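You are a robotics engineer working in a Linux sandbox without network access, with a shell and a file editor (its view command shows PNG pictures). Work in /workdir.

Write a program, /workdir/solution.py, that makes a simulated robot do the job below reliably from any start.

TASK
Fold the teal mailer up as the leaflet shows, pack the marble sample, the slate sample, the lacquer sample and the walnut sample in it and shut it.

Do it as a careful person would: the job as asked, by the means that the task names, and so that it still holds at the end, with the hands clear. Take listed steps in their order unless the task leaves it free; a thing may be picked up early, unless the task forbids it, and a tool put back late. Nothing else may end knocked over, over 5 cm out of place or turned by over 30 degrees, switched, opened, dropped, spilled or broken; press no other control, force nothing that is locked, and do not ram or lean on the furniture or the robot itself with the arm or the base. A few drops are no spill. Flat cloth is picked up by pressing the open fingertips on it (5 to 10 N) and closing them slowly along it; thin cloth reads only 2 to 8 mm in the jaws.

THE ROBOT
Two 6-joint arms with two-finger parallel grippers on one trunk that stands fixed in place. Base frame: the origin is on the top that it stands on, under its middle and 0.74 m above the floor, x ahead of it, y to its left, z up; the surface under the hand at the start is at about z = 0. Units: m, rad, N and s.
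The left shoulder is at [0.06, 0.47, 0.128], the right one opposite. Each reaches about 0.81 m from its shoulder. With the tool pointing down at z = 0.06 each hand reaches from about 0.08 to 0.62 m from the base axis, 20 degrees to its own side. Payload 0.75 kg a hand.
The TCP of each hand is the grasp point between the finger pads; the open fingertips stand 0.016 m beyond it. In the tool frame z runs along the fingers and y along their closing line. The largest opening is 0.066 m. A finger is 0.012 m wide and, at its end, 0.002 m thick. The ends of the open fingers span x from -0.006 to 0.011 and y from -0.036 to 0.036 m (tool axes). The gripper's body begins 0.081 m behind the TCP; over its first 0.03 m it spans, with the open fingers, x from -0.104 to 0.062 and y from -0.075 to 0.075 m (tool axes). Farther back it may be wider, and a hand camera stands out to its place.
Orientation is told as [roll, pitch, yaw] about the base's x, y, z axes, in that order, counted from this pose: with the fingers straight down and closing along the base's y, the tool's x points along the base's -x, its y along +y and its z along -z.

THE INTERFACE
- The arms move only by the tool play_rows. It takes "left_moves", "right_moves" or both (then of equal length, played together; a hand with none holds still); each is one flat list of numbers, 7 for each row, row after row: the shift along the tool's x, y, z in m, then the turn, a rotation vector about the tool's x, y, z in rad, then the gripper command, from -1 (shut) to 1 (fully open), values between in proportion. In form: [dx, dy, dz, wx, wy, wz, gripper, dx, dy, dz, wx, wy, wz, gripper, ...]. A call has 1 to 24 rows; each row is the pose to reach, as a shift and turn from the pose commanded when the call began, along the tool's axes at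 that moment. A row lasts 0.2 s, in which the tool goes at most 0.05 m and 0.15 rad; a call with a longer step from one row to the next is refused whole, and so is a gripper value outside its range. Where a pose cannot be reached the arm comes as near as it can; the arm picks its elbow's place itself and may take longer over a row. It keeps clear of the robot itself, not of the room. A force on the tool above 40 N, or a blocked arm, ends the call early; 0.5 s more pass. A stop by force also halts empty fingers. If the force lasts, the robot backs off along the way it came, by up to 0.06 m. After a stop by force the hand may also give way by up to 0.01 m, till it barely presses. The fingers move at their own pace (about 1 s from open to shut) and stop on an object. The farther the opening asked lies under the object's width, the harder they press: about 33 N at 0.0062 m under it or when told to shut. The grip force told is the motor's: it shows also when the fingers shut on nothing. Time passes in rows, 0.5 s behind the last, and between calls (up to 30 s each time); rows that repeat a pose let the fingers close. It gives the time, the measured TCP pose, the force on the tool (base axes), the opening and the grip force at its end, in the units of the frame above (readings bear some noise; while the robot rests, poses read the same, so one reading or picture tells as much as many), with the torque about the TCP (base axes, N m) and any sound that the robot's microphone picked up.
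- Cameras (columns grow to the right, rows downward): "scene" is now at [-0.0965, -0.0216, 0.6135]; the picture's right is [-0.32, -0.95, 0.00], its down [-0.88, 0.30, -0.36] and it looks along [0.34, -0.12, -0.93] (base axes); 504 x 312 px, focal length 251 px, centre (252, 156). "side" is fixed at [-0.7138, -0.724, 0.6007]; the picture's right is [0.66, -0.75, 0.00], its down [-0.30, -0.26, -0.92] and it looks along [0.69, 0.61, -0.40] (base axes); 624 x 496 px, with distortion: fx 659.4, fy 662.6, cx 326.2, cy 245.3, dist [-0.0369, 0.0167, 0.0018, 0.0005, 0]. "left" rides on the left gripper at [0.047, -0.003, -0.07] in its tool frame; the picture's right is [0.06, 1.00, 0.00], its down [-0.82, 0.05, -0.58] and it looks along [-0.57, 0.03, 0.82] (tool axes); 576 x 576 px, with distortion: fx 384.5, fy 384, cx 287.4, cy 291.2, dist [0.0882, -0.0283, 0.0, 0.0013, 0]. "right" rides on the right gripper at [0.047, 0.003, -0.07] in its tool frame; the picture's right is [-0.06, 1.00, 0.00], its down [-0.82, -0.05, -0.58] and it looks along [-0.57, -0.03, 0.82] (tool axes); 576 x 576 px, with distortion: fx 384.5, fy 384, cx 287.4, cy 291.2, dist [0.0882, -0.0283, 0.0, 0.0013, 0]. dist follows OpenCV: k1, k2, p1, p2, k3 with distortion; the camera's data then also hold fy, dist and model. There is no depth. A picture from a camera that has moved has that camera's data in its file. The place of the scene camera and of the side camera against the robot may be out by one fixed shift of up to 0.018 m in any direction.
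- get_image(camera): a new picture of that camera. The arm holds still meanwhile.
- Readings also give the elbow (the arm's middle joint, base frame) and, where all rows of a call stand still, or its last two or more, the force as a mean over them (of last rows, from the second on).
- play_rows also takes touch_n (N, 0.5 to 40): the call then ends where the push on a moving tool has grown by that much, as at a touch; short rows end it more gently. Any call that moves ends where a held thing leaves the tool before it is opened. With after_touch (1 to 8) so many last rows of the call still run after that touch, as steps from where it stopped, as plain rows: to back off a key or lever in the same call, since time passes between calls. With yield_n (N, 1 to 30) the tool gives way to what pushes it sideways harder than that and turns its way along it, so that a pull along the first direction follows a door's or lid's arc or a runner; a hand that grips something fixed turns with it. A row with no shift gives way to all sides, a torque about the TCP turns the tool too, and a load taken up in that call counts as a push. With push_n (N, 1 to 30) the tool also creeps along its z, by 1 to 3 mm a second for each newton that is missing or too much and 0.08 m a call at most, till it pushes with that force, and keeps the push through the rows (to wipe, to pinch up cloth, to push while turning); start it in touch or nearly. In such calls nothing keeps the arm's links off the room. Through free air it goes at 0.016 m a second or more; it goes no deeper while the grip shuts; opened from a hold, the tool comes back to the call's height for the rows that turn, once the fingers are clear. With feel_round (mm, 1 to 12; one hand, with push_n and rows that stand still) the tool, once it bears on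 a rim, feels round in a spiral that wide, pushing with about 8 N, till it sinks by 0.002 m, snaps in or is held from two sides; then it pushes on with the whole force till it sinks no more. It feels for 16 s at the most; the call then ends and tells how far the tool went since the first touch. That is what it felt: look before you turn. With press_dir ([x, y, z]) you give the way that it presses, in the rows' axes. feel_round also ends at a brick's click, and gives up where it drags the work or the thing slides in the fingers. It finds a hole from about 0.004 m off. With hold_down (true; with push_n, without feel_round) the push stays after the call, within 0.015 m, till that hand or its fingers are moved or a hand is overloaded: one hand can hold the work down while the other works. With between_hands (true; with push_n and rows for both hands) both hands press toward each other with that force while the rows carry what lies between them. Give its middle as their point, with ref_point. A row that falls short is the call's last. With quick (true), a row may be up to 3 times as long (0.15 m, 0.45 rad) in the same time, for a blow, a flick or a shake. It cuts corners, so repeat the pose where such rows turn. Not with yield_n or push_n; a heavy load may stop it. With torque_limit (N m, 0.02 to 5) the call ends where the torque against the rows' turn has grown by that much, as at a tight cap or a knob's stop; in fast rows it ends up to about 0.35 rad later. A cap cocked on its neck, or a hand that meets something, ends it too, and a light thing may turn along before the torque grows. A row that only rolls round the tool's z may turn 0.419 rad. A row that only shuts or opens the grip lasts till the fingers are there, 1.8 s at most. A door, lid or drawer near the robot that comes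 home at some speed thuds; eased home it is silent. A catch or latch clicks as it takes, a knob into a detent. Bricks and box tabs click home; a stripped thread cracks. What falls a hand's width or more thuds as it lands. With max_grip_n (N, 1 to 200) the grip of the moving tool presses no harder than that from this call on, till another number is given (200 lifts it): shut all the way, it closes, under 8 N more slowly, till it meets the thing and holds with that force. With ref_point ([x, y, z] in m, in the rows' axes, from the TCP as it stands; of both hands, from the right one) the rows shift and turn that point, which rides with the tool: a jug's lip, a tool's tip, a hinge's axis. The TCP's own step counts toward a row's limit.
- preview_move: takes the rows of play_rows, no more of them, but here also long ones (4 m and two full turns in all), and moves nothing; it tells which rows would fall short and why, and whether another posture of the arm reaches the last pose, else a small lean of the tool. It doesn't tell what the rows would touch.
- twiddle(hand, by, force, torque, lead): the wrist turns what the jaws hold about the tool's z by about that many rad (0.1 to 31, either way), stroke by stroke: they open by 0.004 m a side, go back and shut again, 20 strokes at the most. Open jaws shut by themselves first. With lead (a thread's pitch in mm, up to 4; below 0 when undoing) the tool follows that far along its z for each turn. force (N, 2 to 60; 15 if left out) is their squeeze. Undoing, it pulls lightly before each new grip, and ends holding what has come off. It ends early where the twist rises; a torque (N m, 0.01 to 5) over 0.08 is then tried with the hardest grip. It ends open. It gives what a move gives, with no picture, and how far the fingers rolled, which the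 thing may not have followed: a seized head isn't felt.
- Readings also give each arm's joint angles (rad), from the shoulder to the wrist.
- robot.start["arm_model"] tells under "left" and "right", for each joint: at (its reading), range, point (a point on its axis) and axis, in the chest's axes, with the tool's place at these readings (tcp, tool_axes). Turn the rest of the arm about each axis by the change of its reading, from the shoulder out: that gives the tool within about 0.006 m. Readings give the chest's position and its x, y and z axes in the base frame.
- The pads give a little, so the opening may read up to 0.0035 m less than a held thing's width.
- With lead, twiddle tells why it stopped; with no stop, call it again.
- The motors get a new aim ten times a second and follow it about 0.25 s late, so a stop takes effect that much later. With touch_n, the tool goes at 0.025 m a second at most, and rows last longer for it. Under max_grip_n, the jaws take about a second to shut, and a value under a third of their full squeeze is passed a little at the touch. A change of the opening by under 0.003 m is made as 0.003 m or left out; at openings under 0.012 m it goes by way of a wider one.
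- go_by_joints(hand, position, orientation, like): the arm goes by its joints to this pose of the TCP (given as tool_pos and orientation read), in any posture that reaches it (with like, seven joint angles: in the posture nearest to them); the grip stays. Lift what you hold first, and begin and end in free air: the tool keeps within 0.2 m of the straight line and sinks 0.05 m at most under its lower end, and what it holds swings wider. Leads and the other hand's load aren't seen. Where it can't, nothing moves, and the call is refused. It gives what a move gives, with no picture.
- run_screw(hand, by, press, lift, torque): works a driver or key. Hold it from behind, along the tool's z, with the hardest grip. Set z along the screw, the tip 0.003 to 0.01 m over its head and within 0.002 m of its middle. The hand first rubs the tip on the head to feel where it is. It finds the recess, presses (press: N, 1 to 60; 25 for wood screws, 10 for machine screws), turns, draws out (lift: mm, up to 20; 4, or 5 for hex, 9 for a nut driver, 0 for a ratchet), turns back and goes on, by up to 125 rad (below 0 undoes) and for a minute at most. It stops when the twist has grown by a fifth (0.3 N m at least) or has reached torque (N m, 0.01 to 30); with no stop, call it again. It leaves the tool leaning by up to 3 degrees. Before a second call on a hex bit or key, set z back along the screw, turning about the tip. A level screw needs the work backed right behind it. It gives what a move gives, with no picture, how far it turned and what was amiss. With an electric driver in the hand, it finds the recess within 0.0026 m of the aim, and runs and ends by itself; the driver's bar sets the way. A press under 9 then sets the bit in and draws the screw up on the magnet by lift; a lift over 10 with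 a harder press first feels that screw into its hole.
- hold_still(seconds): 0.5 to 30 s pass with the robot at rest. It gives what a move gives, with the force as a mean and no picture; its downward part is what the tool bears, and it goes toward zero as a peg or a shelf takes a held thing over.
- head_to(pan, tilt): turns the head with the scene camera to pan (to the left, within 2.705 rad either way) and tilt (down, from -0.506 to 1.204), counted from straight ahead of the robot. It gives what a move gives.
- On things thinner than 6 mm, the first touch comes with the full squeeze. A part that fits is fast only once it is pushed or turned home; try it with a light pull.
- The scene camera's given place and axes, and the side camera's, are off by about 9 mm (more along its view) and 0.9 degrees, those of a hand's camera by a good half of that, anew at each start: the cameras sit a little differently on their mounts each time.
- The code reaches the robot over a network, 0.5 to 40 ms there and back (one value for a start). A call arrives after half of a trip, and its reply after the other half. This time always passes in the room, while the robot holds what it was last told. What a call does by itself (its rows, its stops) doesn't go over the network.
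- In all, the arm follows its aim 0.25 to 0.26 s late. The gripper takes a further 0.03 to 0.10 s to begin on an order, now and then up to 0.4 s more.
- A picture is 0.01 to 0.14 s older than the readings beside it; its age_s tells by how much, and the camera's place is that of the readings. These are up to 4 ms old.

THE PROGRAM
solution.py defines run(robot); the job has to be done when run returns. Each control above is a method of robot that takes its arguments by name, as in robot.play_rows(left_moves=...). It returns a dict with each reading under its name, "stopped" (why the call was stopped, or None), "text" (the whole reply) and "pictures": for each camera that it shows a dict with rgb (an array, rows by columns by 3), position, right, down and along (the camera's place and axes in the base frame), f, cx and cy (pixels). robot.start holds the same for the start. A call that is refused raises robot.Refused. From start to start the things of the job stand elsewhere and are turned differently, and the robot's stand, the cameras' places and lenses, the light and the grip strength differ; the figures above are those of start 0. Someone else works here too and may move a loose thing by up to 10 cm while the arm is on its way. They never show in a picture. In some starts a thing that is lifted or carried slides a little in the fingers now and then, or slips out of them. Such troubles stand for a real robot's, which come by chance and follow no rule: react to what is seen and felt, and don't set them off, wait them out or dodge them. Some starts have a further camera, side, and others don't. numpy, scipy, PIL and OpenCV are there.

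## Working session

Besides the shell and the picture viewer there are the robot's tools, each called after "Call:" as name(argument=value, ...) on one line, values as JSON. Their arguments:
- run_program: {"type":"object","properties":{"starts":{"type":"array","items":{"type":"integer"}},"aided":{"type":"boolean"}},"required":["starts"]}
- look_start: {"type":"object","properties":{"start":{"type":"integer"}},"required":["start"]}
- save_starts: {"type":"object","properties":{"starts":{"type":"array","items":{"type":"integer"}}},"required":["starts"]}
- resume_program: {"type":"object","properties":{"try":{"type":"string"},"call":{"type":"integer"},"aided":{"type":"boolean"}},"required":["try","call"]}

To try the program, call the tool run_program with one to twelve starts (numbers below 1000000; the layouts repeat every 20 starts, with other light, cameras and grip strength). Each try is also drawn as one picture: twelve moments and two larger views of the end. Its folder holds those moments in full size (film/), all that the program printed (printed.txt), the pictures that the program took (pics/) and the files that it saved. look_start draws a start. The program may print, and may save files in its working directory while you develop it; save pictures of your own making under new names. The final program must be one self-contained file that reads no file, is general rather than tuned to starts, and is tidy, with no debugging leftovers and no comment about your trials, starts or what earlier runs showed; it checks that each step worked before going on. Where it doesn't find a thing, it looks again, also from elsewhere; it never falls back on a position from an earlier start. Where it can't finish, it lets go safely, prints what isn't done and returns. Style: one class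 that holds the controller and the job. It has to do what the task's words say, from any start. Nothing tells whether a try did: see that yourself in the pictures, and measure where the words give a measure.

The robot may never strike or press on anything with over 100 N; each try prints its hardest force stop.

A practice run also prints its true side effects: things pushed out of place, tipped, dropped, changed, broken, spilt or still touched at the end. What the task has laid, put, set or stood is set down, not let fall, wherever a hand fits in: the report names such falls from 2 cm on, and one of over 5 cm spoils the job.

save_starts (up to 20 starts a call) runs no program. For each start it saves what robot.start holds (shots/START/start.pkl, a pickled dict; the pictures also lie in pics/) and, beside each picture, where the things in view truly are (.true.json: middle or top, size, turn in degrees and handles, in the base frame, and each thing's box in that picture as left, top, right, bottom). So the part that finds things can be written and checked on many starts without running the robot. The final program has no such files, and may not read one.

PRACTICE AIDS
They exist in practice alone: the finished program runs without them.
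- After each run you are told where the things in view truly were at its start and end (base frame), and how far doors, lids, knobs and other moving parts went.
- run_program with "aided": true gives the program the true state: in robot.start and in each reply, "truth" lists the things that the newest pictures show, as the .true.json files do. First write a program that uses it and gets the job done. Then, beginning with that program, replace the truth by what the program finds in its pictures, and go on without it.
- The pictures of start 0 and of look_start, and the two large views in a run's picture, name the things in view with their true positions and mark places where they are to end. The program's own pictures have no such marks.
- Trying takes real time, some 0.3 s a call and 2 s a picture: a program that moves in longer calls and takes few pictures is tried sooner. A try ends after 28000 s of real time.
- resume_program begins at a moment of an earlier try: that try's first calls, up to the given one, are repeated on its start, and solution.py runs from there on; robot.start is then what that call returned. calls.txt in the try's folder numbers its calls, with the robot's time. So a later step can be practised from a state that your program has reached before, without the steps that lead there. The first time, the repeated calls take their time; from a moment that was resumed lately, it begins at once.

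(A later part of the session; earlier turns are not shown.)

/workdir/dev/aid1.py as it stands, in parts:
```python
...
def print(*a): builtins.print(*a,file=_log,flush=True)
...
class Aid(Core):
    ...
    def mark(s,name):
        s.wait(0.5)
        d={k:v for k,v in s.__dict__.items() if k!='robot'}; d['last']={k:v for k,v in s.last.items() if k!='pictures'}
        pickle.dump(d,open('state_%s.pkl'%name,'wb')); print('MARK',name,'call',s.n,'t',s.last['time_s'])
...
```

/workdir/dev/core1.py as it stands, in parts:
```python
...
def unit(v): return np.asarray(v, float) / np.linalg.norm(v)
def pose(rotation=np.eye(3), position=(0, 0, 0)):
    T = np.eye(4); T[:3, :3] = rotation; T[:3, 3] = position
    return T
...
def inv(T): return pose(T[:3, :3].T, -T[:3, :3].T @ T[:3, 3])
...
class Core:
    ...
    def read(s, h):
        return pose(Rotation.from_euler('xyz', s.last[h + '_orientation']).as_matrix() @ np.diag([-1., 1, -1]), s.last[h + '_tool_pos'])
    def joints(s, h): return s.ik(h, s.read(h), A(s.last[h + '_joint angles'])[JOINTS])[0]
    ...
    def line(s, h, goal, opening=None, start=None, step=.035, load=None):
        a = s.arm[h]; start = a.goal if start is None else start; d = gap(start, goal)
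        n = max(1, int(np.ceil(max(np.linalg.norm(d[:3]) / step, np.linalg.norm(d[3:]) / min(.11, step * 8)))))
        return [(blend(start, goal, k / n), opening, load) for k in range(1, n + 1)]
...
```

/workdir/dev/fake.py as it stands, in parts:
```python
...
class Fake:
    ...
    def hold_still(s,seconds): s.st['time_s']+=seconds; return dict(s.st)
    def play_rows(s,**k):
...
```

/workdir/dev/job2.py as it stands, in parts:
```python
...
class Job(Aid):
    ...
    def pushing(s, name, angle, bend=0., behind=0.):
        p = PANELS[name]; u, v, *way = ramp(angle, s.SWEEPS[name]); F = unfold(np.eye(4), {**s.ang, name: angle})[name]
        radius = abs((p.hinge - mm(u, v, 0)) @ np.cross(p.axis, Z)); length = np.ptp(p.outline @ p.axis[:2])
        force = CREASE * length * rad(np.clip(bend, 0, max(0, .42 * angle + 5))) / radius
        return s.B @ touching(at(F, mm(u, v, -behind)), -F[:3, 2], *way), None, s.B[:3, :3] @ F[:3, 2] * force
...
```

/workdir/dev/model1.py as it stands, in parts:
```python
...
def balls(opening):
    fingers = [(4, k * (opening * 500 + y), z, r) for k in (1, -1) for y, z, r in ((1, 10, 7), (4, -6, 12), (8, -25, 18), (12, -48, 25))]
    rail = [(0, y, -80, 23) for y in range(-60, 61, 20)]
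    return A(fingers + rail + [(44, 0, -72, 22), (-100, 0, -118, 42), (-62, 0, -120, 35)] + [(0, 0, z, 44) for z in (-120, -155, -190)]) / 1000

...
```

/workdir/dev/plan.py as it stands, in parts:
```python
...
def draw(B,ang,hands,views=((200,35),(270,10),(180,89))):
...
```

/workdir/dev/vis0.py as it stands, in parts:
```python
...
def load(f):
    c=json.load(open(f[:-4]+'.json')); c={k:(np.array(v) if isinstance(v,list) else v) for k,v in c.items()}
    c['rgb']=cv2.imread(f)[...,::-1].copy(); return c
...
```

View /tmp/m.png

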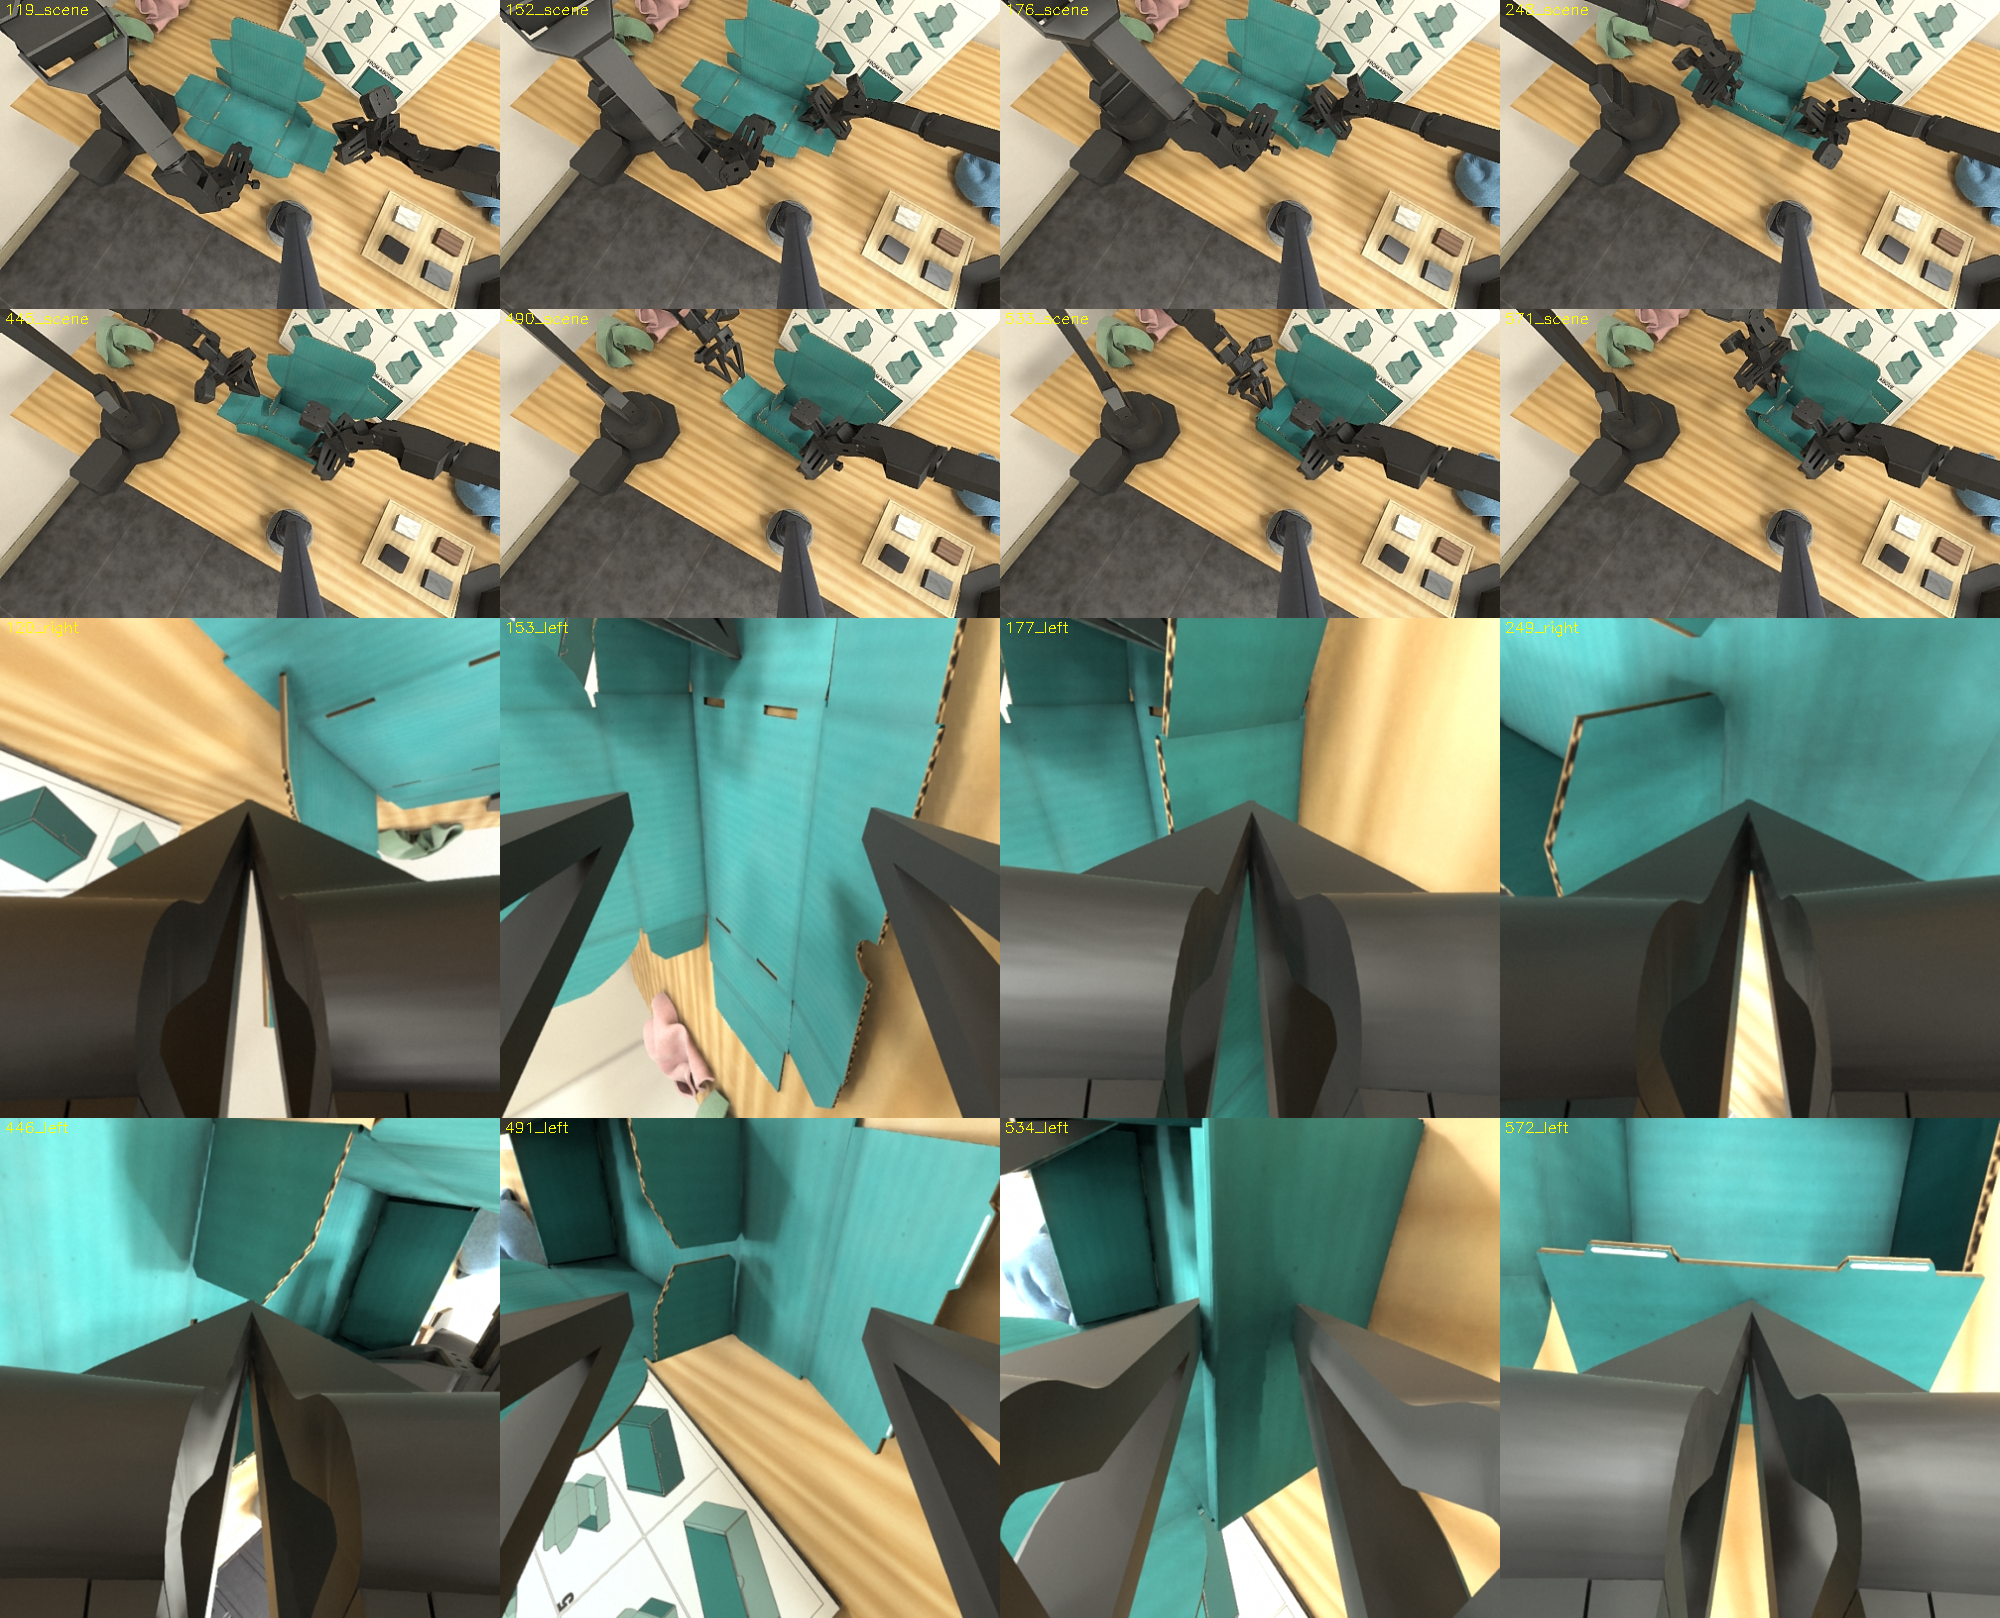

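```bash
cd /workdir && cat runs/*/log.txt | grep -h "TEXT\|SOUND" | sed -E 's/[0-9]+\.?[0-9]*/N/g' | sort | uniq -c | sort -rn | cut -c1-420 | head -24; python3 - <<'E'
import json,glob
t=json.load(open(glob.glob('/workdir/shots/3/pics/*scene.true.json')[0]))
t=t if isinstance(t,list) else t.get('things',t)
for x in t[:3]+t[-7:]: print(x)
E
head -5 runs/062_start0/calls.txt; which black yapf autopep8 flake8 pycodestyle; python3 -c "import numba" 
```

```text
     11    TEXT stops so far: N, the hardest at N N
     10    TEXT left hand out of reach, approached as far as the arm can: row N (row N: the arm would meet the robot's body; short by N m and N rad)
      6    TEXT stopped in row N (left hand): the held thing left the tool; the commanded pose is now the measured one
      6    TEXT stopped in row N (left hand): the force on the tool passed its limit at N N (the readings are from after the stop); the commanded pose is now the measured one
      5    TEXT stopped in row N (right hand): the held thing left the tool; the commanded pose is now the measured one
      5    TEXT right hand out of reach, approached as far as the arm can: row N (row N: the arm would meet the robot's body; short by N m and N rad)
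      5    TEXT left hand out of reach, approached as far as the arm can: row N (row N: the arm can't take that pose from this posture; short by N m and N rad)
      2    TEXT left hand out of reach, approached as far as the arm can: row N (row N: joint N, N at its end (N is at the shoulder); short by N m and N rad)
      2    SOUND N heard: click, click
      1    TEXT stops so far: N, the hardest at N N | stopped in row N (left hand): the force on the tool passed its limit at N N (the readings are from after the stop); the commanded pose is now the measured one
      1    TEXT stopped in row N (right hand): the force on the tool passed its limit at N N (the readings are from after the stop); the commanded pose is now the measured one
      1    TEXT stopped in row N (right hand): the arm was blocked; the commanded pose is now the measured one
      1    TEXT stopped in row N (right hand): the arm was blocked (hand on something outside); the commanded pose is now the measured one
      1    TEXT stopped in row N (left hand): the arm was blocked; the commanded pose is now the measured one
      1    TEXT stopped in row N (left hand): the arm was blocked (arm near the robot's body); the commanded pose is now the measured one
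      1    TEXT right hand out of reach, approached as far as the arm can: row N (row N: the arm would meet the other arm; short by N m and N rad) | stopped in row N (right hand): the force on the tool passed its limit at N N (the readings are from after the stop) (hand on the other arm); the commanded pose is now the measured one
      1    TEXT right hand out of reach, approached as far as the arm can: row N (row N: the arm is stretched; short by N m and N rad)
      1    TEXT right hand out of reach, approached as far as the arm can: row N (row N: joint N at its end (N is at the shoulder); short by N m and N rad)
{'name': 'teal mailer', 'centre': [0.12, 0.161, 0.002], 'size': [0.196, 0.123, 0.003], 'yaw': -106.0, 'tilt': 0, 'foot_top_z': [0.0, 0.003], 'box': [188, 122, 265, 186]}
{'name': 'marble sample', 'centre': [0.151, -0.228, 0.014], 'size': [0.04, 0.05, 0.016], 'yaw': 0.0, 'tilt': 0, 'foot_top_z': [0.006, 0.022], 'box': [349, 167, 370, 186]}
{'name': 'teal mailer inside', 'top': [0.124, 0.16, 0.003], 'size': [0.152, 0.096], 'yaw': -106.0}
{'name': 'teal mailer right lid wing', 'centre': [0.268, 0.004, 0.002], 'handles': [[0.274, -0.021, 0.002]], 'moves': 'turns', 'axis': [-0.96, 0.28, 0.0], 'pivot': [0.272, 0.027, 0.002], 'now': 0.0, 'shut_open': [90.0, 0.0], 'box': [273, 109, 301, 136]}
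{'name': 'blue pyjama top', 'centre': [0.324, -0.4, 0.029], 'corners': [[0.226, -0.405, 0.006], [0.298, -0.506, 0.002], [0.42, -0.435, 0.002], [0.331, -0.302, 0.036]], 'top_z': 0.091, 'own_corners': [[0.372, -0.42, 0.002], [0.306, -0.414, 0.001], [0.238, -0.42, 0.001], [0.389, -0.362, 0.001]], 'lies_open': 0.2, 'neck': [0.269, -0.385, 0.022], 'box': [390, 110, 465, 171]}
{'name': 'teal mailer back wall', 'centre': [0.21, 0.135, 0.002], 'moves': 'turns', 'axis': [-0.28, -0.96, 0.0], 'pivot': [0.18, 0.144, 0.002], 'now': -0.0, 'shut_open': [90.0, 0.0], 'box': [213, 108, 274, 152]}
{'name': 'teal mailer left lid wing', 'centre': [0.329, 0.216, 0.002], 'handles': [[0.348, 0.234, 0.002]], 'moves': 'turns', 'axis': [0.96, -0.28, 0.0], 'pivot': [0.32, 0.194, 0.002], 'now': 0.0, 'shut_open': [90.0, 0.0], 'box': [221, 82, 245, 108]}
{'name': 'teal mailer right back ear', 'centre': [0.175, 0.018, 0.002], 'handles': [[0.165, -0.002, 0.002]], 'moves': 'turns', 'axis': [-0.96, 0.28, 0.0], 'pivot': [0.184, 0.044, 0.002], 'now': 0.0, 'shut_open': [90.0, 0.0], 'box': [265, 136, 288, 160]}
{'name': 'teal mailer left back ear', 'centre': [0.242, 0.253, 0.002], 'handles': [[0.245, 0.276, 0.002]], 'moves': 'turns', 'axis': [0.96, -0.28, 0.0], 'pivot': [0.237, 0.226, 0.002], 'now': 0.0, 'shut_open': [90.0, 0.0], 'box': [200, 104, 224, 121]}
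{'name': 'teal mailer right outer wall', 'centre': [0.085, 0.036, 0.002], 'moves': 'turns', 'axis': [-0.96, 0.28, 0.0], 'pivot': [0.093, 0.067, 0.002], 'now': 0.0, 'shut_open': [90.0, 0.0], 'box': [243, 152, 284, 193]}
1 1.6 s head_to
2 1.6 s get_image
3 2.6 s play_rows
4 7.8 s play_rows
5 8.7 s play_rowswhich: no black in (/usr/local/sbin:/usr/local/bin:/usr/sbin:/usr/bin:/sbin:/bin)
which: no yapf in (/usr/local/sbin:/usr/local/bin:/usr/sbin:/usr/bin:/sbin:/bin)
which: no autopep8 in (/usr/local/sbin:/usr/local/bin:/usr/sbin:/usr/bin:/sbin:/bin)
which: no flake8 in (/usr/local/sbin:/usr/local/bin:/usr/sbin:/usr/bin:/sbin:/bin)
which: no pycodestyle in (/usr/local/sbin:/usr/local/bin:/usr/sbin:/usr/bin:/sbin:/bin)
Traceback (most recent call last):
  File "<string>", line 1, in <module>
    import numba
ModuleNotFoundError: No module named 'numba'
```

```bash
mkdir -p /workdir/src && cd /workdir/src && cat > a_head.py <<'E'
"""Fold the teal mailer, pack the four samples in it and shut it.

Mailer frame: origin under the middle of the floor panel, u toward the lid, v to the left, z up.
Hinge angles and hand attitudes are in degrees; lengths are in metres unless they pass through mm().
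"""
import re
from types import SimpleNamespace

import cv2
import numpy as np
from scipy.spatial import cKDTree
from scipy.spatial.transform import Rotation

array, norm, rad, deg = np.array, np.linalg.norm, np.radians, np.degrees
X, Y, Z = np.eye(3)

HANDS = ('left', 'right')
OTHER = {'left': 'right', 'right': 'left'}
SIDE = {'left': 1, 'right': -1}
JOINTS = [0, 1, 3, 4, 5, 6]
FRICTION = array([.0045, .026, .008, 0, 0, .002])  # rad by which each joint trails its command
STIFFNESS = array([95., 265, 200, 25, 45, 10])  # N m per rad
PACE = array([12, 12, 10, 7, 7, 6])  # rows per rad in free air
TIP = array([.005, 0, .016])  # middle of the fingertips in the tool frame
JAW = .066
CARD = .003
CREASE = 2.4  # N m per rad for each metre of fold line
FREE = np.zeros(3)

# Where each quantity sits in the estimated state.
OFFSET = {'left': slice(0, 6), 'right': slice(6, 12)}
MOUNT = {'left': slice(12, 18), 'right': slice(18, 24), 'scene': slice(24, 30)}
PLACE = slice(30, 33)
FOLDS = slice(33, 49)


def mm(*values):
    return array(values, float) / 1000


def unit(vector):
    return vector / norm(vector, axis=-1, keepdims=True)


def dot(a, b):
    return (a * b).sum(-1)


def pose(rotation=np.eye(3), position=(0, 0, 0)):
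    frame = np.eye(4)
    frame[:3, :3], frame[:3, 3] = rotation, position
    return frame


def shift(vector):
    return pose(position=vector)


def spin(vector):
    return cv2.Rodrigues(np.asarray(vector, float))[0]


def turn(axis, angle, point):
    rotation = spin(axis * angle)
    return pose(rotation, point - rotation @ point)


def place(x, y, yaw):
    return pose(spin(Z * rad(yaw)), (x, y, 0))


def inverse(frame):
    return pose(frame[:3, :3].T, -frame[:3, :3].T @ frame[:3, 3])


def at(frame, points):
    return np.asarray(points, float) @ frame[:3, :3].T + frame[:3, 3]


def gap(a, b):
    """Shift and rotation vector that lead from pose a to pose b."""
    return np.r_[b[:3, 3] - a[:3, 3], Rotation.from_matrix(b[:3, :3] @ a[:3, :3].T).as_rotvec()]


def blend(a, b, share):
    step = gap(a, b) * share
    return pose(spin(step[3:]) @ a[:3, :3], a[:3, 3] + step[:3])


def ramp(value, knots):
    """Interpolate the rows of a table by its first column."""
    first, *columns = array(knots, float).T
    return [np.interp(value, first, column) for column in columns]


def to_segment(points, a, b):
    share = np.clip((points - a) @ (b - a) / ((b - a) @ (b - a)), 0, 1)
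    return norm(points - a - share[:, None] * (b - a), axis=1)


def tool(point, along, closing, spot=TIP):
    """Tool pose that puts a spot of the hand at a point, given the fingers' direction and closing line."""
    z = unit(along)
    y = unit(closing - z * (z @ closing))
    rotation = np.c_[np.cross(y, z), y, z]
    return pose(rotation, point - rotation @ spot)


def slant(tilt, heading):
    tilt, heading = rad(tilt), rad(heading)
    return array([np.sin(tilt) * np.cos(heading), np.sin(tilt) * np.sin(heading), -np.cos(tilt)])


def attitude(point, tilt, heading, roll, finger=0.):
    """Tool pose with the fingers tilted from straight down toward a heading; at roll 0 they close in that plane."""
    along = slant(tilt, heading)
    return tool(point, along, spin(along * rad(roll)) @ slant(tilt + 90, heading), TIP + Y * finger)


def touching(point, normal, tilt, heading, roll, opening=0.):
    """Like attitude, but it is the fingertips' corner nearest to a surface that lies at the point."""
    frame = attitude(point, tilt, heading, roll)
    toward = np.tanh(-3 * frame[:3, :3].T @ normal)
    return frame @ shift(-toward * (.006, opening / 2 + .002, 0))


def hand_balls(opening):
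    """Centres and radii of balls that cover a hand, in its tool frame."""
    finger = ((1, 10, 7), (4, -6, 12), (8, -25, 18), (12, -48, 25))
    fingers = [(4, side * (opening * 500 + y), z, radius) for side in (1, -1) for y, z, radius in finger]
    rail = [(0, y, -80, 23) for y in range(-60, 61, 20)]
    cameras = [(44, 0, -72, 22), (-100, 0, -118, 42), (-62, 0, -120, 35)]
    return mm(*fingers, *rail, *cameras, *[(0, 0, z, 44) for z in (-120, -155, -190)])


def die_cut():
    """The mailer's panels: parent, hinge and outline as they lie in the flat blank."""
    def mirrored(half):
        return half + [(u, -v) for u, v in half[::-1]]

    table = {
        'floor': (None, (0, 0), Y, mirrored([(61.5, 98.3), (-61.3, 98.3)])),
        'front wall': ('floor', (-61.3, 0), Y, mirrored([(-61.3, 95), (-124, 95), (-124, 11), (-117, 8), (-113, 2)])),
        'back wall': ('floor', (61.5, 0), -Y, mirrored([(124.6, 95), (61.5, 95)])),
        'lid': ('back wall', (124.6, 0), -Y, mirrored([(244.1, 87), (124.6, 87)])),
        'tuck flap': ('lid', (244.1, 0), -Y, mirrored([(302, 65), (299.5, 74), (293, 80.5), (284, 83), (244.1, 83)]))}
    ear = [(122, 95), (120.5, 129), (107, 152), (64.5, 152), (64.5, 95)]
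    wing = [(238, 87), (220, 141), (177, 141), (160, 131), (147, 120), (136, 108), (128, 95), (127, 87)]
    for side, sign in SIDE.items():
        for name, parent, hinge, outline in (
                ('front ear', 'front wall', 95, [(-u, v) for u, v in ear[::-1]]),
                ('back ear', 'back wall', 95, ear),
                ('lid wing', 'lid', 87, wing),
                ('outer wall', 'floor', 98.3, [(62, 98.3), (62, 161.3), (-62, 161.3), (-62, 98.3)]),
                ('wall top', f'{side} outer wall', 161.3, [(60, 161.3), (60, 168.1), (-60, 168.1), (-60, 161.3)]),
                ('inner wall', f'{side} wall top', 168.1, [(59, 168.1), (56, 226), (-56, 226), (-59, 168.1)])):
            table[f'{side} {name}'] = (parent, (0, sign * hinge), sign * X, [(u, sign * v) for u, v in outline[::sign]])
    return {name: SimpleNamespace(parent=parent, hinge=mm(*hinge, 1.5), axis=axis, outline=mm(*outline),
                                  inward=np.cross(axis, Z), length=np.ptp(mm(*outline) @ axis[:2]))
            for name, (parent, hinge, axis, outline) in table.items()}


PANELS = die_cut()
HINGES = list(PANELS)[1:]


def unfold(box, angles):
    """For each panel, the transform that takes it from the flat blank to where these hinge angles put it."""
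    frames = {'floor': box}
    for name in HINGES:
        panel = PANELS[name]
        frames[name] = frames[panel.parent] @ turn(panel.axis, rad(angles.get(name, 0)), panel.hinge)
    return frames


def hangs_on(name, hinge):
    return name is not None and (name == hinge or hangs_on(PANELS[name].parent, hinge))


def borders(outline):
    """Lines that bound an outline, padded to a common count."""
    hull = cv2.convexHull(np.float32(outline))[:, 0].astype(float)
    outward = unit((np.roll(hull, -1, 0) - hull)[:, ::-1] * (1, -1))
    return np.resize(np.c_[outward, -dot(outward, hull)], (10, 3))


def rim():
    """Points along all outlines, with their panel, their outward direction and whether the card is cut there."""
    rows = []
    for index, (name, panel) in enumerate(PANELS.items()):
        folds = [PANELS[hinge] for hinge in HINGES if name in (hinge, PANELS[hinge].parent)]
        corners = np.c_[panel.outline, np.full(len(panel.outline), CARD / 2)]
        sense = np.sign(cv2.contourArea(np.float32(panel.outline), True))
        for a, b in zip(corners, np.roll(corners, -1, 0)):
            count = int(norm(b - a) / .006)
            for point in a + np.outer(np.arange(count) + .5, b - a) / max(count, 1):
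                cut = all(abs((point - fold.hinge) @ fold.inward) > .001 for fold in folds)
                on_tab = 'inner' in name and cut and .016 < abs(point[0]) < .049
                if not on_tab:
                    rows.append((index, point, sense * np.cross(unit(b - a), Z), cut))
    panel, point, outward, cut = map(array, zip(*rows))
    moved_by = array([[hangs_on(name, hinge) for hinge in HINGES] for name in PANELS])[panel]
    return SimpleNamespace(panel=panel, point=point, outward=outward, cut=cut, moved_by=moved_by)


BORDERS = array([borders(panel.outline) for panel in PANELS.values()])
RIM = rim()


def beside_panels(local):
    """How far points, given in each panel's own frame, lie outside that panel's outline."""
    return (local[..., :2] @ BORDERS[..., :2].transpose(0, 2, 1) + BORDERS[:, None, :, 2]).max(2)


def in_panel_frames(frames, points):
    return (points - frames[:, None, :3, 3]) @ frames[:, :3, :3]


def first_hit(frames, eye, points, own):
    """Share of the way from the eye to each point at which the ray meets another panel than its own."""
    start, end = in_panel_frames(frames, eye[None]), in_panel_frames(frames, points)
    share = (CARD / 2 - start[..., 2]) / (end[..., 2] - start[..., 2] + 1e-12)
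    met = (beside_panels(start + share[..., None] * (end - start)) < .001) & (share > 0)
    met[own, np.arange(len(points))] = False
    return np.where(met, share, np.inf).min(0)


def project(view, camera, points):
    """Pixels and depths of points in a picture without distortion."""
    local = at(inverse(camera), points)
    depth = np.maximum(local[..., 2], 1e-3)
    return local[..., :2] / depth[..., None] * view.f + view.centre, depth


def sample(image, pixels):
    """Values of an image between its pixels; zero outside it."""
    grid = np.float32(np.clip(pixels, -9, 9999))
    if not grid.size:
        return np.zeros(grid.shape[:-1] + image.shape[2:], image.dtype)
    return cv2.remap(image, grid, None, cv2.INTER_LINEAR) if grid.ndim == 3 else sample(image, grid[None])[0]


def tealness(rgb):
    red, green, blue = np.moveaxis(rgb, -1, 0)
    return (green - red - abs(blue - green) / 2) / (rgb.mean(-1) + 10)


def teal_edges(rgb):
    """Pixels and outward normals of the places where teal ends against cut card, wood or paper."""
    green_over_red = rgb[..., 1] - rgb[..., 0]
    slope = np.dstack([cv2.Sobel(green_over_red, cv2.CV_32F, *order) for order in ((1, 0), (0, 1))])
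    strength = norm(slope, axis=2)
    rows, columns = np.nonzero(cv2.Canny(np.int16(slope[..., 0]), np.int16(slope[..., 1]), 35, 50, L2gradient=True))
    pixels, outward = np.c_[columns, rows].astype(float), -unit(slope[rows, columns])
    before, middle, after = (sample(strength, pixels + step * outward) for step in (-1, 0, 1))
    pixels += outward * np.clip((after - before) / np.maximum(4 * middle - 2 * (before + after), 1), -.7, .7)[:, None]
    inside, outside = sample(rgb, pixels - 2 * outward), sample(rgb, pixels + 1.5 * outward)
    warm = (outside[:, 0] > outside[:, 1] + 8) & (outside[:, 0] > 55)
    redder = (outside[:, 0] > inside[:, 0] + 14) & (tealness(outside) < tealness(inside) - .25)
    keep = (tealness(inside) > .3) & (warm | redder)
    return pixels[keep], outward[keep]


def twists(points, axes):
    """Turns about axes through points, as velocity of the origin and angular velocity."""
    return np.c_[np.cross(points, axes), axes]
E
cat > b_arms.py <<'E'


class MailerPacker:
    """Two-arm controller, tracker of the mailer's shape, and the job itself."""

    def __init__(s, robot):
        s.robot, s.last, s.arm = robot, robot.start, {}
        s.chance = np.random.default_rng(0)
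        s.state = np.zeros(FOLDS.stop)
        spread = np.r_[[.025] * 12, ([.004] * 3 + [.012] * 3) * 2, [.012] * 3 + [.015] * 3, .1, .1, .5, [.005] * 16]
        s.doubt = np.diag(spread ** 2)
        s.box, s.angle = np.eye(4), dict.fromkeys(HINGES, 0.)
        s.clicks, s.carrying, s.packed = 0, False, []
        chest = array(robot.start['chest position'])
        for h in HANDS:
            model = robot.start['arm_model'][h]
            home = pose(Rotation.from_matrix(array(model['tool_axes']).T).as_matrix(), model['tcp'] + chest)
            s.arm[h] = SimpleNamespace(
                zero=array(model['at'])[JOINTS], range=array(model['range'])[JOINTS], home=home,
                point=array(model['point'])[JOINTS] + chest, axis=unit(array(model['axis'])[JOINTS]),
                lags=[], opening=robot.start[f'{h}_grip_width'])
            s.resync(h)
            s.arm[h].seen_at = s.arm[h].q

    # ------------------------------------------------------------------ kinematics

    def chain(s, h, q):
        """Tool pose, and a point and the axis of each joint, at joint angles q."""
        arm, frame, points, axes = s.arm[h], np.eye(4), np.empty((6, 3)), np.empty((6, 3))
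        for i in range(6):
            points[i], axes[i] = at(frame, arm.point[i]), frame[:3, :3] @ arm.axis[i]
            frame = frame @ turn(arm.axis[i], q[i] - arm.zero[i], arm.point[i])
        return frame @ arm.home, points, axes

    def forward(s, h, q):
        return s.chain(h, q)[0]

    def jacobian(s, h, q):
        frame, points, axes = s.chain(h, q)
        return frame, twists(points - frame[:3, 3], axes).T

    def solve(s, h, goal, q):
        """Joint angles near q that reach a pose, and by how much they miss it."""
        weight = array([1, 1, 1, .2, .2, .2])
        for _ in range(40):
            frame, jacobian = s.jacobian(h, q)
            error, jacobian = gap(frame, goal) * weight, jacobian * weight[:, None]
            if norm(error) < 3e-5:
                break
            step = jacobian.T @ np.linalg.solve(jacobian @ jacobian.T + 5e-5 * np.eye(6), error)
            q = np.clip(q + step * .4 / max(abs(step).max(), .4), *s.arm[h].range.T)
        return q, norm(error)

    def posture(s, h, goal):
        """Joint angles for a pose with the wrist not flipped, and by how much they miss it."""
        wrist = at(goal, -.2 * Z) - s.arm[h].point[0]
        waist = np.arctan2(wrist[1], wrist[0]) * s.arm[h].axis[0][2]
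        found = [s.solve(h, goal, array([waist, .2, 1.9, 0, 1, roll])) for roll in (0, -2, 2)]
        return min(found, key=lambda one: one[1] * 1e3 + abs(one[0][3]) + (one[0][4] < 0))

    def reading(s, h):
        rotation = Rotation.from_euler('xyz', s.last[f'{h}_orientation']).as_matrix() @ np.diag([-1., 1, -1])
        return pose(rotation, s.last[f'{h}_tool_pos'])

    def motors(s, h):
        return s.solve(h, s.reading(h), array(s.last[f'{h}_joint angles'])[JOINTS])[0]

    def offset(s, h):
        return s.state[OFFSET[h]]

    def where(s, h):
        """Where the tool truly is: the motors' reading corrected by the estimated joint offsets."""
        return s.forward(h, s.motors(h) + s.offset(h))

    def width(s, h):
        return s.last[f'{h}_grip_width']

    # ------------------------------------------------------------------ motion

    def resync(s, h):
        arm = s.arm[h]
        arm.aim, arm.q, arm.goal, arm.load = s.reading(h), s.motors(h), s.where(h), FREE
        arm.slack, arm.trim, arm.drag, arm.lead = np.zeros((4, 6))

    def command(s, h, goal, opening, load):
        """The pose to ask for so that the soft arm stands at the goal while it exerts the load."""
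        arm = s.arm[h]
        arm.load = arm.load if load is None else array(load, float)
        arm.opening = arm.opening if opening is None else opening
        true = s.solve(h, goal, arm.q + s.offset(h))[0]
        q = true - s.offset(h)
        arm.trim = arm.trim * np.exp(-abs(q - arm.q) / .03)
        arm.slack = np.clip(arm.slack + (q - arm.q) / .004, -1, 1)
        arm.q, arm.goal, arm.drag = q, goal, FRICTION * arm.slack
        arm.drag[1] *= max(.15, norm((at(goal, -.2 * Z) - arm.point[1])[:2]) - .05)
        total, weights = np.zeros(6), np.full(6, .3)
        for near, valid, lag in arm.lags:
            weight = valid * (np.exp(-(q - near) ** 2 @ (1, 6, 3, 3, 2, .3) / .8) + .02)
            total, weights = total + weight * lag, weights + weight
        strain = s.jacobian(h, true)[1][:3].T @ arm.load / STIFFNESS
        arm.lead = arm.drag + total / weights + arm.trim + strain
        return s.forward(h, q + arm.lead), arm.opening

    def play(s, **paths):
        """Move the hands together along paths of (pose, opening, load); None keeps an opening or a load."""
        rows, before = {h: [] for h in paths}, {h: s.arm[h].aim for h in paths}
        for index in range(max(map(len, paths.values()))):
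            aims = {h: s.command(h, *path[min(index, len(path) - 1)]) for h, path in paths.items()}
            steps = array([gap(before[h], aims[h][0]) for h in paths])
            parts = 1 + int(max(norm(steps[:, :3], axis=1).max() / .048, norm(steps[:, 3:], axis=1).max() / .145))
            for h, (aim, opening) in aims.items():
                rows[h] += [(blend(before[h], aim, (part + 1) / parts), opening) for part in range(parts)]
                before[h] = aim
        s.send(rows)

    def send(s, rows):
        while count := len(next(iter(rows.values()))):
            moves = {}
            for h in rows:
                arm, moves[f'{h}_moves'] = s.arm[h], []
                for aim, opening in rows[h][:24]:
                    grip = np.clip(2 * opening / JAW - 1, -1, 1)
                    moves[f'{h}_moves'] += np.r_[gap(np.eye(4), inverse(arm.aim) @ aim), grip].tolist()
                arm.aim = aim
            s.note(s.robot.play_rows(**moves))
            stop, done = s.last['stopped'], 24
            if stop and 'left the tool' in s.last['text'] and not s.carrying:
                done = int(re.search(r'stopped in row (\d+)', s.last['text'])[1]) - 1
                rows = {h: rows.get(h, [(s.arm[h].aim, s.arm[h].opening)] * count) for h in HANDS}
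                for h in HANDS:
                    s.arm[h].aim = s.reading(h)
            elif stop:
                for h in HANDS:
                    s.resync(h)
                raise RuntimeError(stop)
            for h, short in re.findall(r'(left|right) hand out of reach.*?short by ([\d.]+) m', s.last['text']):
                if float(short) > .008:
                    s.resync(h)
                    raise RuntimeError(f'the {h} hand cannot get there')
            rows = {h: rows[h][done:] for h in rows}

    def note(s, reply):
        s.last = reply
        s.clicks += sum(line.count('click') for line in reply['text'].splitlines() if line.startswith('heard'))

    def wait(s, seconds):
        s.note(s.robot.hold_still(seconds=seconds))

    def go(s, h, goal, opening=None, load=None, step=.035, repeat=0, learn=True):
        """Move in a straight line; in free air this also learns how the joints lag here."""
        arm, before = s.arm[h], s.motors(h)
        way = gap(arm.goal, goal)
        count = max(1, int(np.ceil(max(norm(way[:3]) / step, norm(way[3:]) / min(.11, step * 8)))))
        shares = np.minimum(np.arange(1, count + repeat + 1) / count, 1)
        s.play(**{h: [(blend(arm.goal, goal, share), opening, load) for share in shares]})
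        q = s.motors(h)
        lag = arm.q + arm.lead - q - arm.drag
        if learn and not arm.load.any() and abs(lag).max() < .06:
            moved = (abs(q - before) > .004) & ((q - before) * arm.slack > 0)
            arm.lags = arm.lags[-60:] + [(q, moved | (FRICTION == 0), lag)]

    def arrived(s, h):
        return norm(gap(s.where(h), s.arm[h].goal)[:3]) < .0012

    def reach(s, h, goal, **how):
        """Go to a pose in free air and trim away what the joints' friction leaves over."""
        arm = s.arm[h]
        s.go(h, goal, **how)
        for _ in range(3):
            if s.arrived(h):
                break
            error = arm.q - s.motors(h)
            overshot = (error * arm.slack < 0) & (abs(error) > .002) & (FRICTION > 0)
            arm.slack = np.where(overshot, np.sign(error), arm.slack)
            trailing = (error * arm.slack > 0) | (FRICTION == 0)
            arm.trim = np.where(overshot, 0, arm.trim + .8 * error * trailing)
            s.play(**{h: [(arm.goal, None, None)]})

    def insist(s, h):
        """Push on against a springy thing until the hand is where it should be."""
        arm = s.arm[h]
        for _ in range(3):
            if s.arrived(h):
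                break
            arm.trim = arm.trim + .9 * (arm.q - s.motors(h))
            s.play(**{h: [(arm.goal, None, None)]})

    def move_by(s, h, vector, **how):
        """Shift a hand along the mailer's axes and stop pushing."""
        s.go(h, shift(s.box[:3, :3] @ vector) @ s.arm[h].goal, load=FREE, learn=False, **how)

    def draw_back(s, h, distance, **how):
        s.go(h, s.arm[h].goal @ shift(-distance * Z), load=FREE, learn=False, **how)

    def jaws(s, h, opening):
        s.go(h, s.arm[h].goal, opening, repeat=3, learn=False)

    def let_go(s, h, opening=.04, back=.06):
        s.draw_back(h, 0)
        s.jaws(h, opening)
        s.draw_back(h, back)

    def lean_on(s, h, force):
        """Press down where the hand stands, as hard as asked but short of the robot's force stop."""
        arm, load = s.arm[h], min(force, 6)
        arm.q, arm.goal, arm.trim = s.motors(h), s.where(h), np.zeros(6)
        arm.slack = -np.tanh(s.jacobian(h, arm.q + s.offset(h))[1][2] / .02)
        while True:
            s.play(**{h: [(arm.goal, None, -load * Z)]})
            felt = norm(s.last[f'{h}_wrist_force'])
            if load >= force or felt > 29:
                return
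            load = min(force, load + 6, load + (33 - felt) / 1.3)

    def bear(s, h, goal, force):
        """Come down on a surface and press on it; tells how much higher than thought it is."""
        s.reach(h, shift(.012 * Z) @ goal)
        s.go(h, shift(-.001 * Z) @ goal, load=-6 * Z, step=.005)
        height = s.where(h)[2, 3] - goal[2, 3]
        s.lean_on(h, force)
        return height

    # ------------------------------------------------------------------ routes through free air

    def body(s, h, q, opening):
        """Centres and radii of balls that cover the hand and the forearm."""
        (frame, joints, _), balls = s.chain(h, q), hand_balls(opening)
        forearm = np.linspace(at(frame, -.2 * Z), joints[2], 8)
        return np.r_[at(frame, balls[:, :3]), forearm], np.r_[balls[:, 3], [.04] * 8]

    def clearance(s, h, table=0.):
        """A function that tells how much room an arm has from the mailer, the room, the robot and its limits."""
        frames, other = array(list(unfold(s.box, s.angle).values())), s.arm[OTHER[h]]
        others, sizes = s.body(OTHER[h], other.q + s.offset(OTHER[h]), other.opening)
        foot = s.arm[h].point[0]

        def room(q, opening):
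            points, radii = s.body(h, q, opening)
            x, y, z = points.T
            local = in_panel_frames(frames, points)
            mailer = np.hypot(beside_panels(local).clip(0), local[..., 2] - CARD / 2).min(0)
            clutter = z - table - .06 * (abs(y - .2) > .32)
            mast = to_segment(points, 0 * Z, array([-.1, 0, .6])) - .05
            leaflet = np.max([.39 + .35 * z - x, z - .27, abs(y - .13) - .33], 0)
            from_foot = np.hypot(x - foot[0], y - foot[1])
            own_base = np.maximum(from_foot - .07, z - .16) + (np.arange(len(z)) >= len(z) - 6)
            other_arm = (norm(points[:, None] - others, axis=2) - sizes).min(1) - .01
            nearest = np.min([mailer, clutter, mast, leaflet, own_base, other_arm], 0) - radii
            limits = .2 * min(2.75 - q[2], q[4] - .1, 3.05 - abs(q[5]))
            return min(nearest.min(), limits, from_foot[-8] - .12)
        return room

    def travel(s, h, goal, opening=0.):
        """Go to a pose by a joint-space route that keeps clear of everything."""
        arm, room, width = s.arm[h], s.clearance(h), max(opening, s.arm[h].opening)
        start, (end, miss) = arm.q + s.offset(h), s.posture(h, goal)
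        if miss > .01:
            raise RuntimeError(f'the {h} hand cannot reach that far')
        low, high = arm.range.T
        first, last = room(start, width), room(end, width)

        def route(vias):
            knots = [start, *np.clip(vias, low + .1, high - .1), end]
            return np.concatenate([np.linspace(a, b, 2 + int(max(abs(b - a) * PACE)))[1:]
                                   for a, b in zip(knots, knots[1:])])

        def crowding(vias):
            path = route(vias)
            gained = np.arange(len(path)) * .008
            wanted = np.minimum(first + gained + .008, last + gained[::-1]).clip(max=.03)
            return ((wanted - [room(q, width) for q in path]).clip(0) ** 2).sum() * 1e4, .01 * len(path)

        best = np.linspace(start, end, 4)[1:3]
        least = crowding(best)
        for _ in range(300):
            if least[0] < .15:
                break
            stray = s.chance.normal(size=(s.chance.integers(1, 3), 6)) * (.25, .25, .25, .4, .3, .6) * s.chance.random()
            if sum(cost := crowding(best + stray)) < sum(least):
                best, least = best + stray, cost
        s.routed(h, least, first, last)  # dev
        s.play(**{h: [(s.forward(h, q), opening, FREE) for q in route(best)]})
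E
cat > c_eyes.py <<'E'

    # ------------------------------------------------------------------ seeing

    def snap(s, camera):
        """Take a picture, undistort it and find its teal edges."""
        s.note(s.robot.get_image(camera=camera))
        shot = s.last['pictures'][camera]
        f, centre = shot['f'], array([shot['cx'], shot['cy']])
        lens = array([[f, 0, centre[0]], [0, shot.get('fy', f), centre[1]], [0, 0, 1]])
        ideal = array([[f, 0, centre[0]], [0, f, centre[1]], [0, 0, 1]])
        rgb = cv2.undistort(np.float32(shot['rgb']), lens, array(shot.get('dist', [0.] * 5)), None, ideal)
        axes = Rotation.from_matrix(np.c_[shot['right'], shot['down'], shot['along']]).as_matrix()
        view = SimpleNamespace(camera=camera, f=f, centre=centre, mount=pose(axes, shot['position']), q=None,
                               rgb=cv2.GaussianBlur(rgb, (0, 0), .5 if camera == 'scene' else 1.))
        if camera in HANDS:
            view.q, view.mount = s.motors(camera), inverse(s.reading(camera)) @ view.mount
        view.clear = s.clear_of_robot(view)
        pixels, outward = teal_edges(view.rgb)
        keep = sample(view.clear, pixels) > .5
        view.edges = cKDTree(np.r_[np.c_[pixels, 25 * outward][keep], [[1e4, 0, 25, 0]]])
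        view.teal = np.where(tealness(view.rgb) > .3, 1, -1. * (view.rgb.max(2) > 100)).astype(np.float32)
        return view

    def camera_pose(s, view, state):
        error = state[MOUNT[view.camera]]
        mount = view.mount @ pose(spin(error[3:]), error[:3])
        return mount if view.q is None else s.forward(view.camera, view.q + state[OFFSET[view.camera]]) @ mount

    def clear_of_robot(s, view):
        """Mask of the pixels that neither a hand nor a forearm covers."""
        clear, camera = np.float32(view.rgb.max(2) > 0), s.camera_pose(view, s.state)
        clear = cv2.erode(clear, np.ones((7, 7)), borderValue=0)
        for h in HANDS:
            if h == view.camera:
                for side in (1, -1):
                    corners = [(x, side * (s.width(h) * 500 + y), z) for x, y, z in
                               ((-4, -1, 18), (13, -1, 18), (-4, 4, 18), (-26, 26, -46), (30, 26, -46), (30, 0, -46))]
                    pixels = project(view, camera, at(s.where(h), mm(*corners)))[0].clip(-3000, 3000)
                    cv2.fillConvexPoly(clear, cv2.convexHull(np.int32(np.r_[pixels, pixels + (-side * 99, 600)])), 0)
                continue
            centres, radii = s.body(h, s.motors(h) + s.offset(h), s.width(h))
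            for pixel, depth, radius in zip(*project(view, camera, centres), radii):
                if depth > radius:
                    cv2.circle(clear, np.int32(pixel).tolist(), int(.85 * view.f * radius / depth), 0, -1)
        return clear

    @staticmethod
    def shape(state):
        """The mailer's pose and hinge angles in a state."""
        x, y, yaw = state[PLACE]
        return place(x, y, deg(yaw)), dict(zip(HINGES, deg(state[FOLDS])))

    @staticmethod
    def rim_in(view, camera, frames, chosen):
        """Where rim points show: their place, the way across the edge, and the width of cut card seen there."""
        panel = frames[RIM.panel[chosen]]
        point = (panel[:, :3, :3] @ RIM.point[chosen, :, None])[..., 0] + panel[:, :3, 3]
        outward = (panel[:, :3, :3] @ RIM.outward[chosen, :, None])[..., 0]
        ray = unit(point - camera[:3, 3])
        face = -panel[:, :3, 2] * np.sign(dot(ray, panel[:, :3, 2]))[:, None]
        across = unit(np.cross(np.cross(face, outward), ray) + 1e-9)
        point = point + CARD / 2 * np.where(RIM.cut[chosen, None], face, across)
        pixels, depth = project(view, camera, point)
        return point, across, pixels, depth, -dot(ray, outward) * RIM.cut[chosen] * CARD * view.f / depth

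    def visible(s, view, camera, frames):
        """The rim points at which this view should show a teal edge."""
        point, across, pixels, depth, cut_width = s.rim_in(view, camera, frames, slice(None))
        shown = np.nonzero((sample(view.clear, pixels) > .5) & (depth > .03))[0]
        point, depth, own, eye = point[shown], depth[shown], RIM.panel[shown], camera[:3, 3]
        hidden = first_hit(frames, eye, point, own) < 1 - .002 / depth
        behind = first_hit(frames, eye, point + across[shown] * (.003 + 2 * depth / view.f)[:, None], own)
        return shown[~hidden & ((behind == np.inf) | (cut_width[shown] > .7) & (behind > 1 + .004 / depth))]

    def compare(s, view, state, frames, chosen):
        """Distances of rim points from the nearest like edges, and how the state would change them, in metres."""
        camera = s.camera_pose(view, state)
        point, across, pixels, depth, _ = s.rim_in(view, camera, frames, chosen)
        step = project(view, camera, point + 1e-4 * across)[0] - pixels
        sideways = np.cross(across, point - camera[:3, 3])
        along = unit(project(view, camera, point + 1e-4 * unit(sideways))[0] - pixels)
        normal = unit(step - along * dot(step, along)[:, None])
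        scale = 1e-4 / dot(step, normal)
        nearest = view.edges.data[view.edges.query(np.c_[pixels, 25 * normal])[1]]
        error = dot(nearest[:, :2] - pixels, normal) * scale
        apart = np.maximum(abs(error), (norm(nearest[:, :2] - pixels, axis=1) - 2) * scale)
        apart[dot(nearest[:, 2:], normal) < 21] = 1
        effect, change = np.c_[across, np.cross(point, across)], np.zeros((len(point), len(state)))
        change[:, PLACE] = np.c_[across[:, :2], effect @ twists(frames[:1, :3, 3], [Z])[0]]
        hinges = array([(at(frame, panel.hinge), frame[:3, :3] @ panel.axis)
                        for frame, panel in zip(frames, PANELS.values())])[1:]
        change[:, FOLDS] = effect @ twists(hinges[:, 0], hinges[:, 1]).T * RIM.moved_by[chosen]
        axes = camera[:3, :3].T
        change[:, MOUNT[view.camera]] = -np.c_[across @ axes.T, effect @ twists(camera[:3, 3], axes).T]
        if view.q is not None:
            change[:, OFFSET[view.camera]] = -effect @ twists(*s.chain(view.camera, view.q)[1:]).T
        return SimpleNamespace(error=error, apart=apart, change=change, noise=np.hypot(.0005, .45 * scale),
                               known=abs(sample(view.teal, pixels + 4 * normal)))

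    def fit(s, views, state, reach):
        """Fit the model to the views from a first guess, matching edges ever more strictly."""
        certainty = np.linalg.inv(s.doubt)
        for round_, share in enumerate(reach * array([1, .8, .55, .35, .2, .1, .05, .02, 0, 0])):
            frames = array(list(unfold(*s.shape(state)).values()))
            if round_ % 4 == 0:
                chosen = [s.visible(view, s.camera_pose(view, state), frames) for view in views]
            information, pull, score, agreement = certainty.copy(), certainty @ (s.state - state), 0, {}
            for view, points in zip(views, chosen):
                seen, trust = s.compare(view, state, frames, points), .12 if view.q is None else .3
                variance = seen.noise ** 2 + share ** 2 * dot(seen.change @ s.doubt, seen.change)
                weight = trust / variance * np.exp(-seen.apart ** 2 / (8 * variance))
                # Each picture may also be a little off as a whole.
                wobble = seen.change[:, MOUNT[view.camera]] * ([.0005] * 3 + [.002] * 3)
                spare = np.linalg.solve(np.eye(6) + wobble.T * weight @ wobble, wobble.T * weight)
                weighed = seen.change.T * weight - seen.change.T * weight @ wobble @ spare
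                information += weighed @ seen.change
                pull += weighed @ seen.error
                matched = np.exp(-(seen.apart / (2 * seen.noise)) ** 2)
                score += trust * (matched - .3 * np.maximum(seen.known, matched)).sum() * 2
                agreement[view.camera] = (matched.sum() + 1) / (np.maximum(seen.known, matched).sum() + 2)
            state = state + np.linalg.solve(information, pull)
        score -= (state - s.state) @ certainty @ (state - s.state) / 2
        return SimpleNamespace(state=state, information=information, score=score, agreement=agreement)

    def search(s, view, spread):
        """Find the mailer, in its present shape, as the pose that best covers the teal in the scene picture."""
        camera, frames = s.camera_pose(view, s.state), array(list(unfold(s.box, s.angle).values()))
        point, across = s.rim_in(view, camera, frames, slice(None))[:2]
        outline = first_hit(frames, camera[:3, 3], point + .008 * across, RIM.panel) == np.inf
        inside = at(inverse(s.box), point - .008 * across)[::4]
        outside = at(inverse(s.box), point + .008 * across)[outline][::2]
        teal, best = cv2.GaussianBlur(view.teal, (0, 0), 2), s.state[None, PLACE]

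        def cover(poses, points):
            flat = (points[:, 0] + 1j * points[:, 1]) * np.exp(1j * poses[:, 2:]) + poses[:, :1] + 1j * poses[:, 1:2]
            placed = np.dstack([flat.real, flat.imag, np.broadcast_to(points[:, 2], flat.shape)])
            return sample(teal, project(view, camera, placed)[0]).mean(1)

        for share in (1, .3, .15, .07, .03):
            poses = np.r_[best, np.resize(best, (3000, 3)) + s.chance.uniform(-1, 1, (3000, 3)) * spread * share]
            best = poses[np.argsort(.6 * cover(poses, outside) - cover(poses, inside))[:20]]
        return best[0]

    def suppose(s, index, value, spread):
        s.state[index] = value
        s.doubt[index, :] = s.doubt[:, index] = 0
        s.doubt[index, index] = spread ** 2

    def expect(s, name, angle, spread):
        """Tell the tracker roughly where a flap that has been worked on now stands."""
        s.suppose(FOLDS.start + HINGES.index(name), rad(angle), rad(spread))
        s.angle[name] = angle

    def expect_box(s, box, spread):
        for index, value in enumerate(gap(np.eye(4), box)[[0, 1, 5]]):
            s.suppose(PLACE.start + index, value, spread * (1, 1, 7)[index])
        s.box = box

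    def look(s, *hands, drift=.003):
        """Update the mailer's pose and shape, and the arms' calibration, from the scene and these hands' cameras."""
        s.absorb([s.snap(camera) for camera in ('scene', *hands)], drift)

    def absorb(s, views, drift):
        growth = np.zeros(len(s.state))
        growth[PLACE] = (drift * array([1, 1, 7])) ** 2
        growth[FOLDS] = [(drift * (12 if abs(s.angle[name]) > 4 else 3)) ** 2 for name in HINGES]
        for view in views:
            if view.q is not None:
                arm = s.arm[view.camera]
                growth[OFFSET[view.camera]] = (abs(view.q - arm.seen_at) + .05) * mm(1, 1, 1.5, 3, 3, 3) ** 2
                arm.seen_at = view.q
        s.doubt += np.diag(growth)
        fits = [s.fit(views, s.state, 1)]
        loose = np.diag(s.doubt)[FOLDS].max() > rad(6) ** 2
        if loose or min(fits[0].agreement.values()) < .55:
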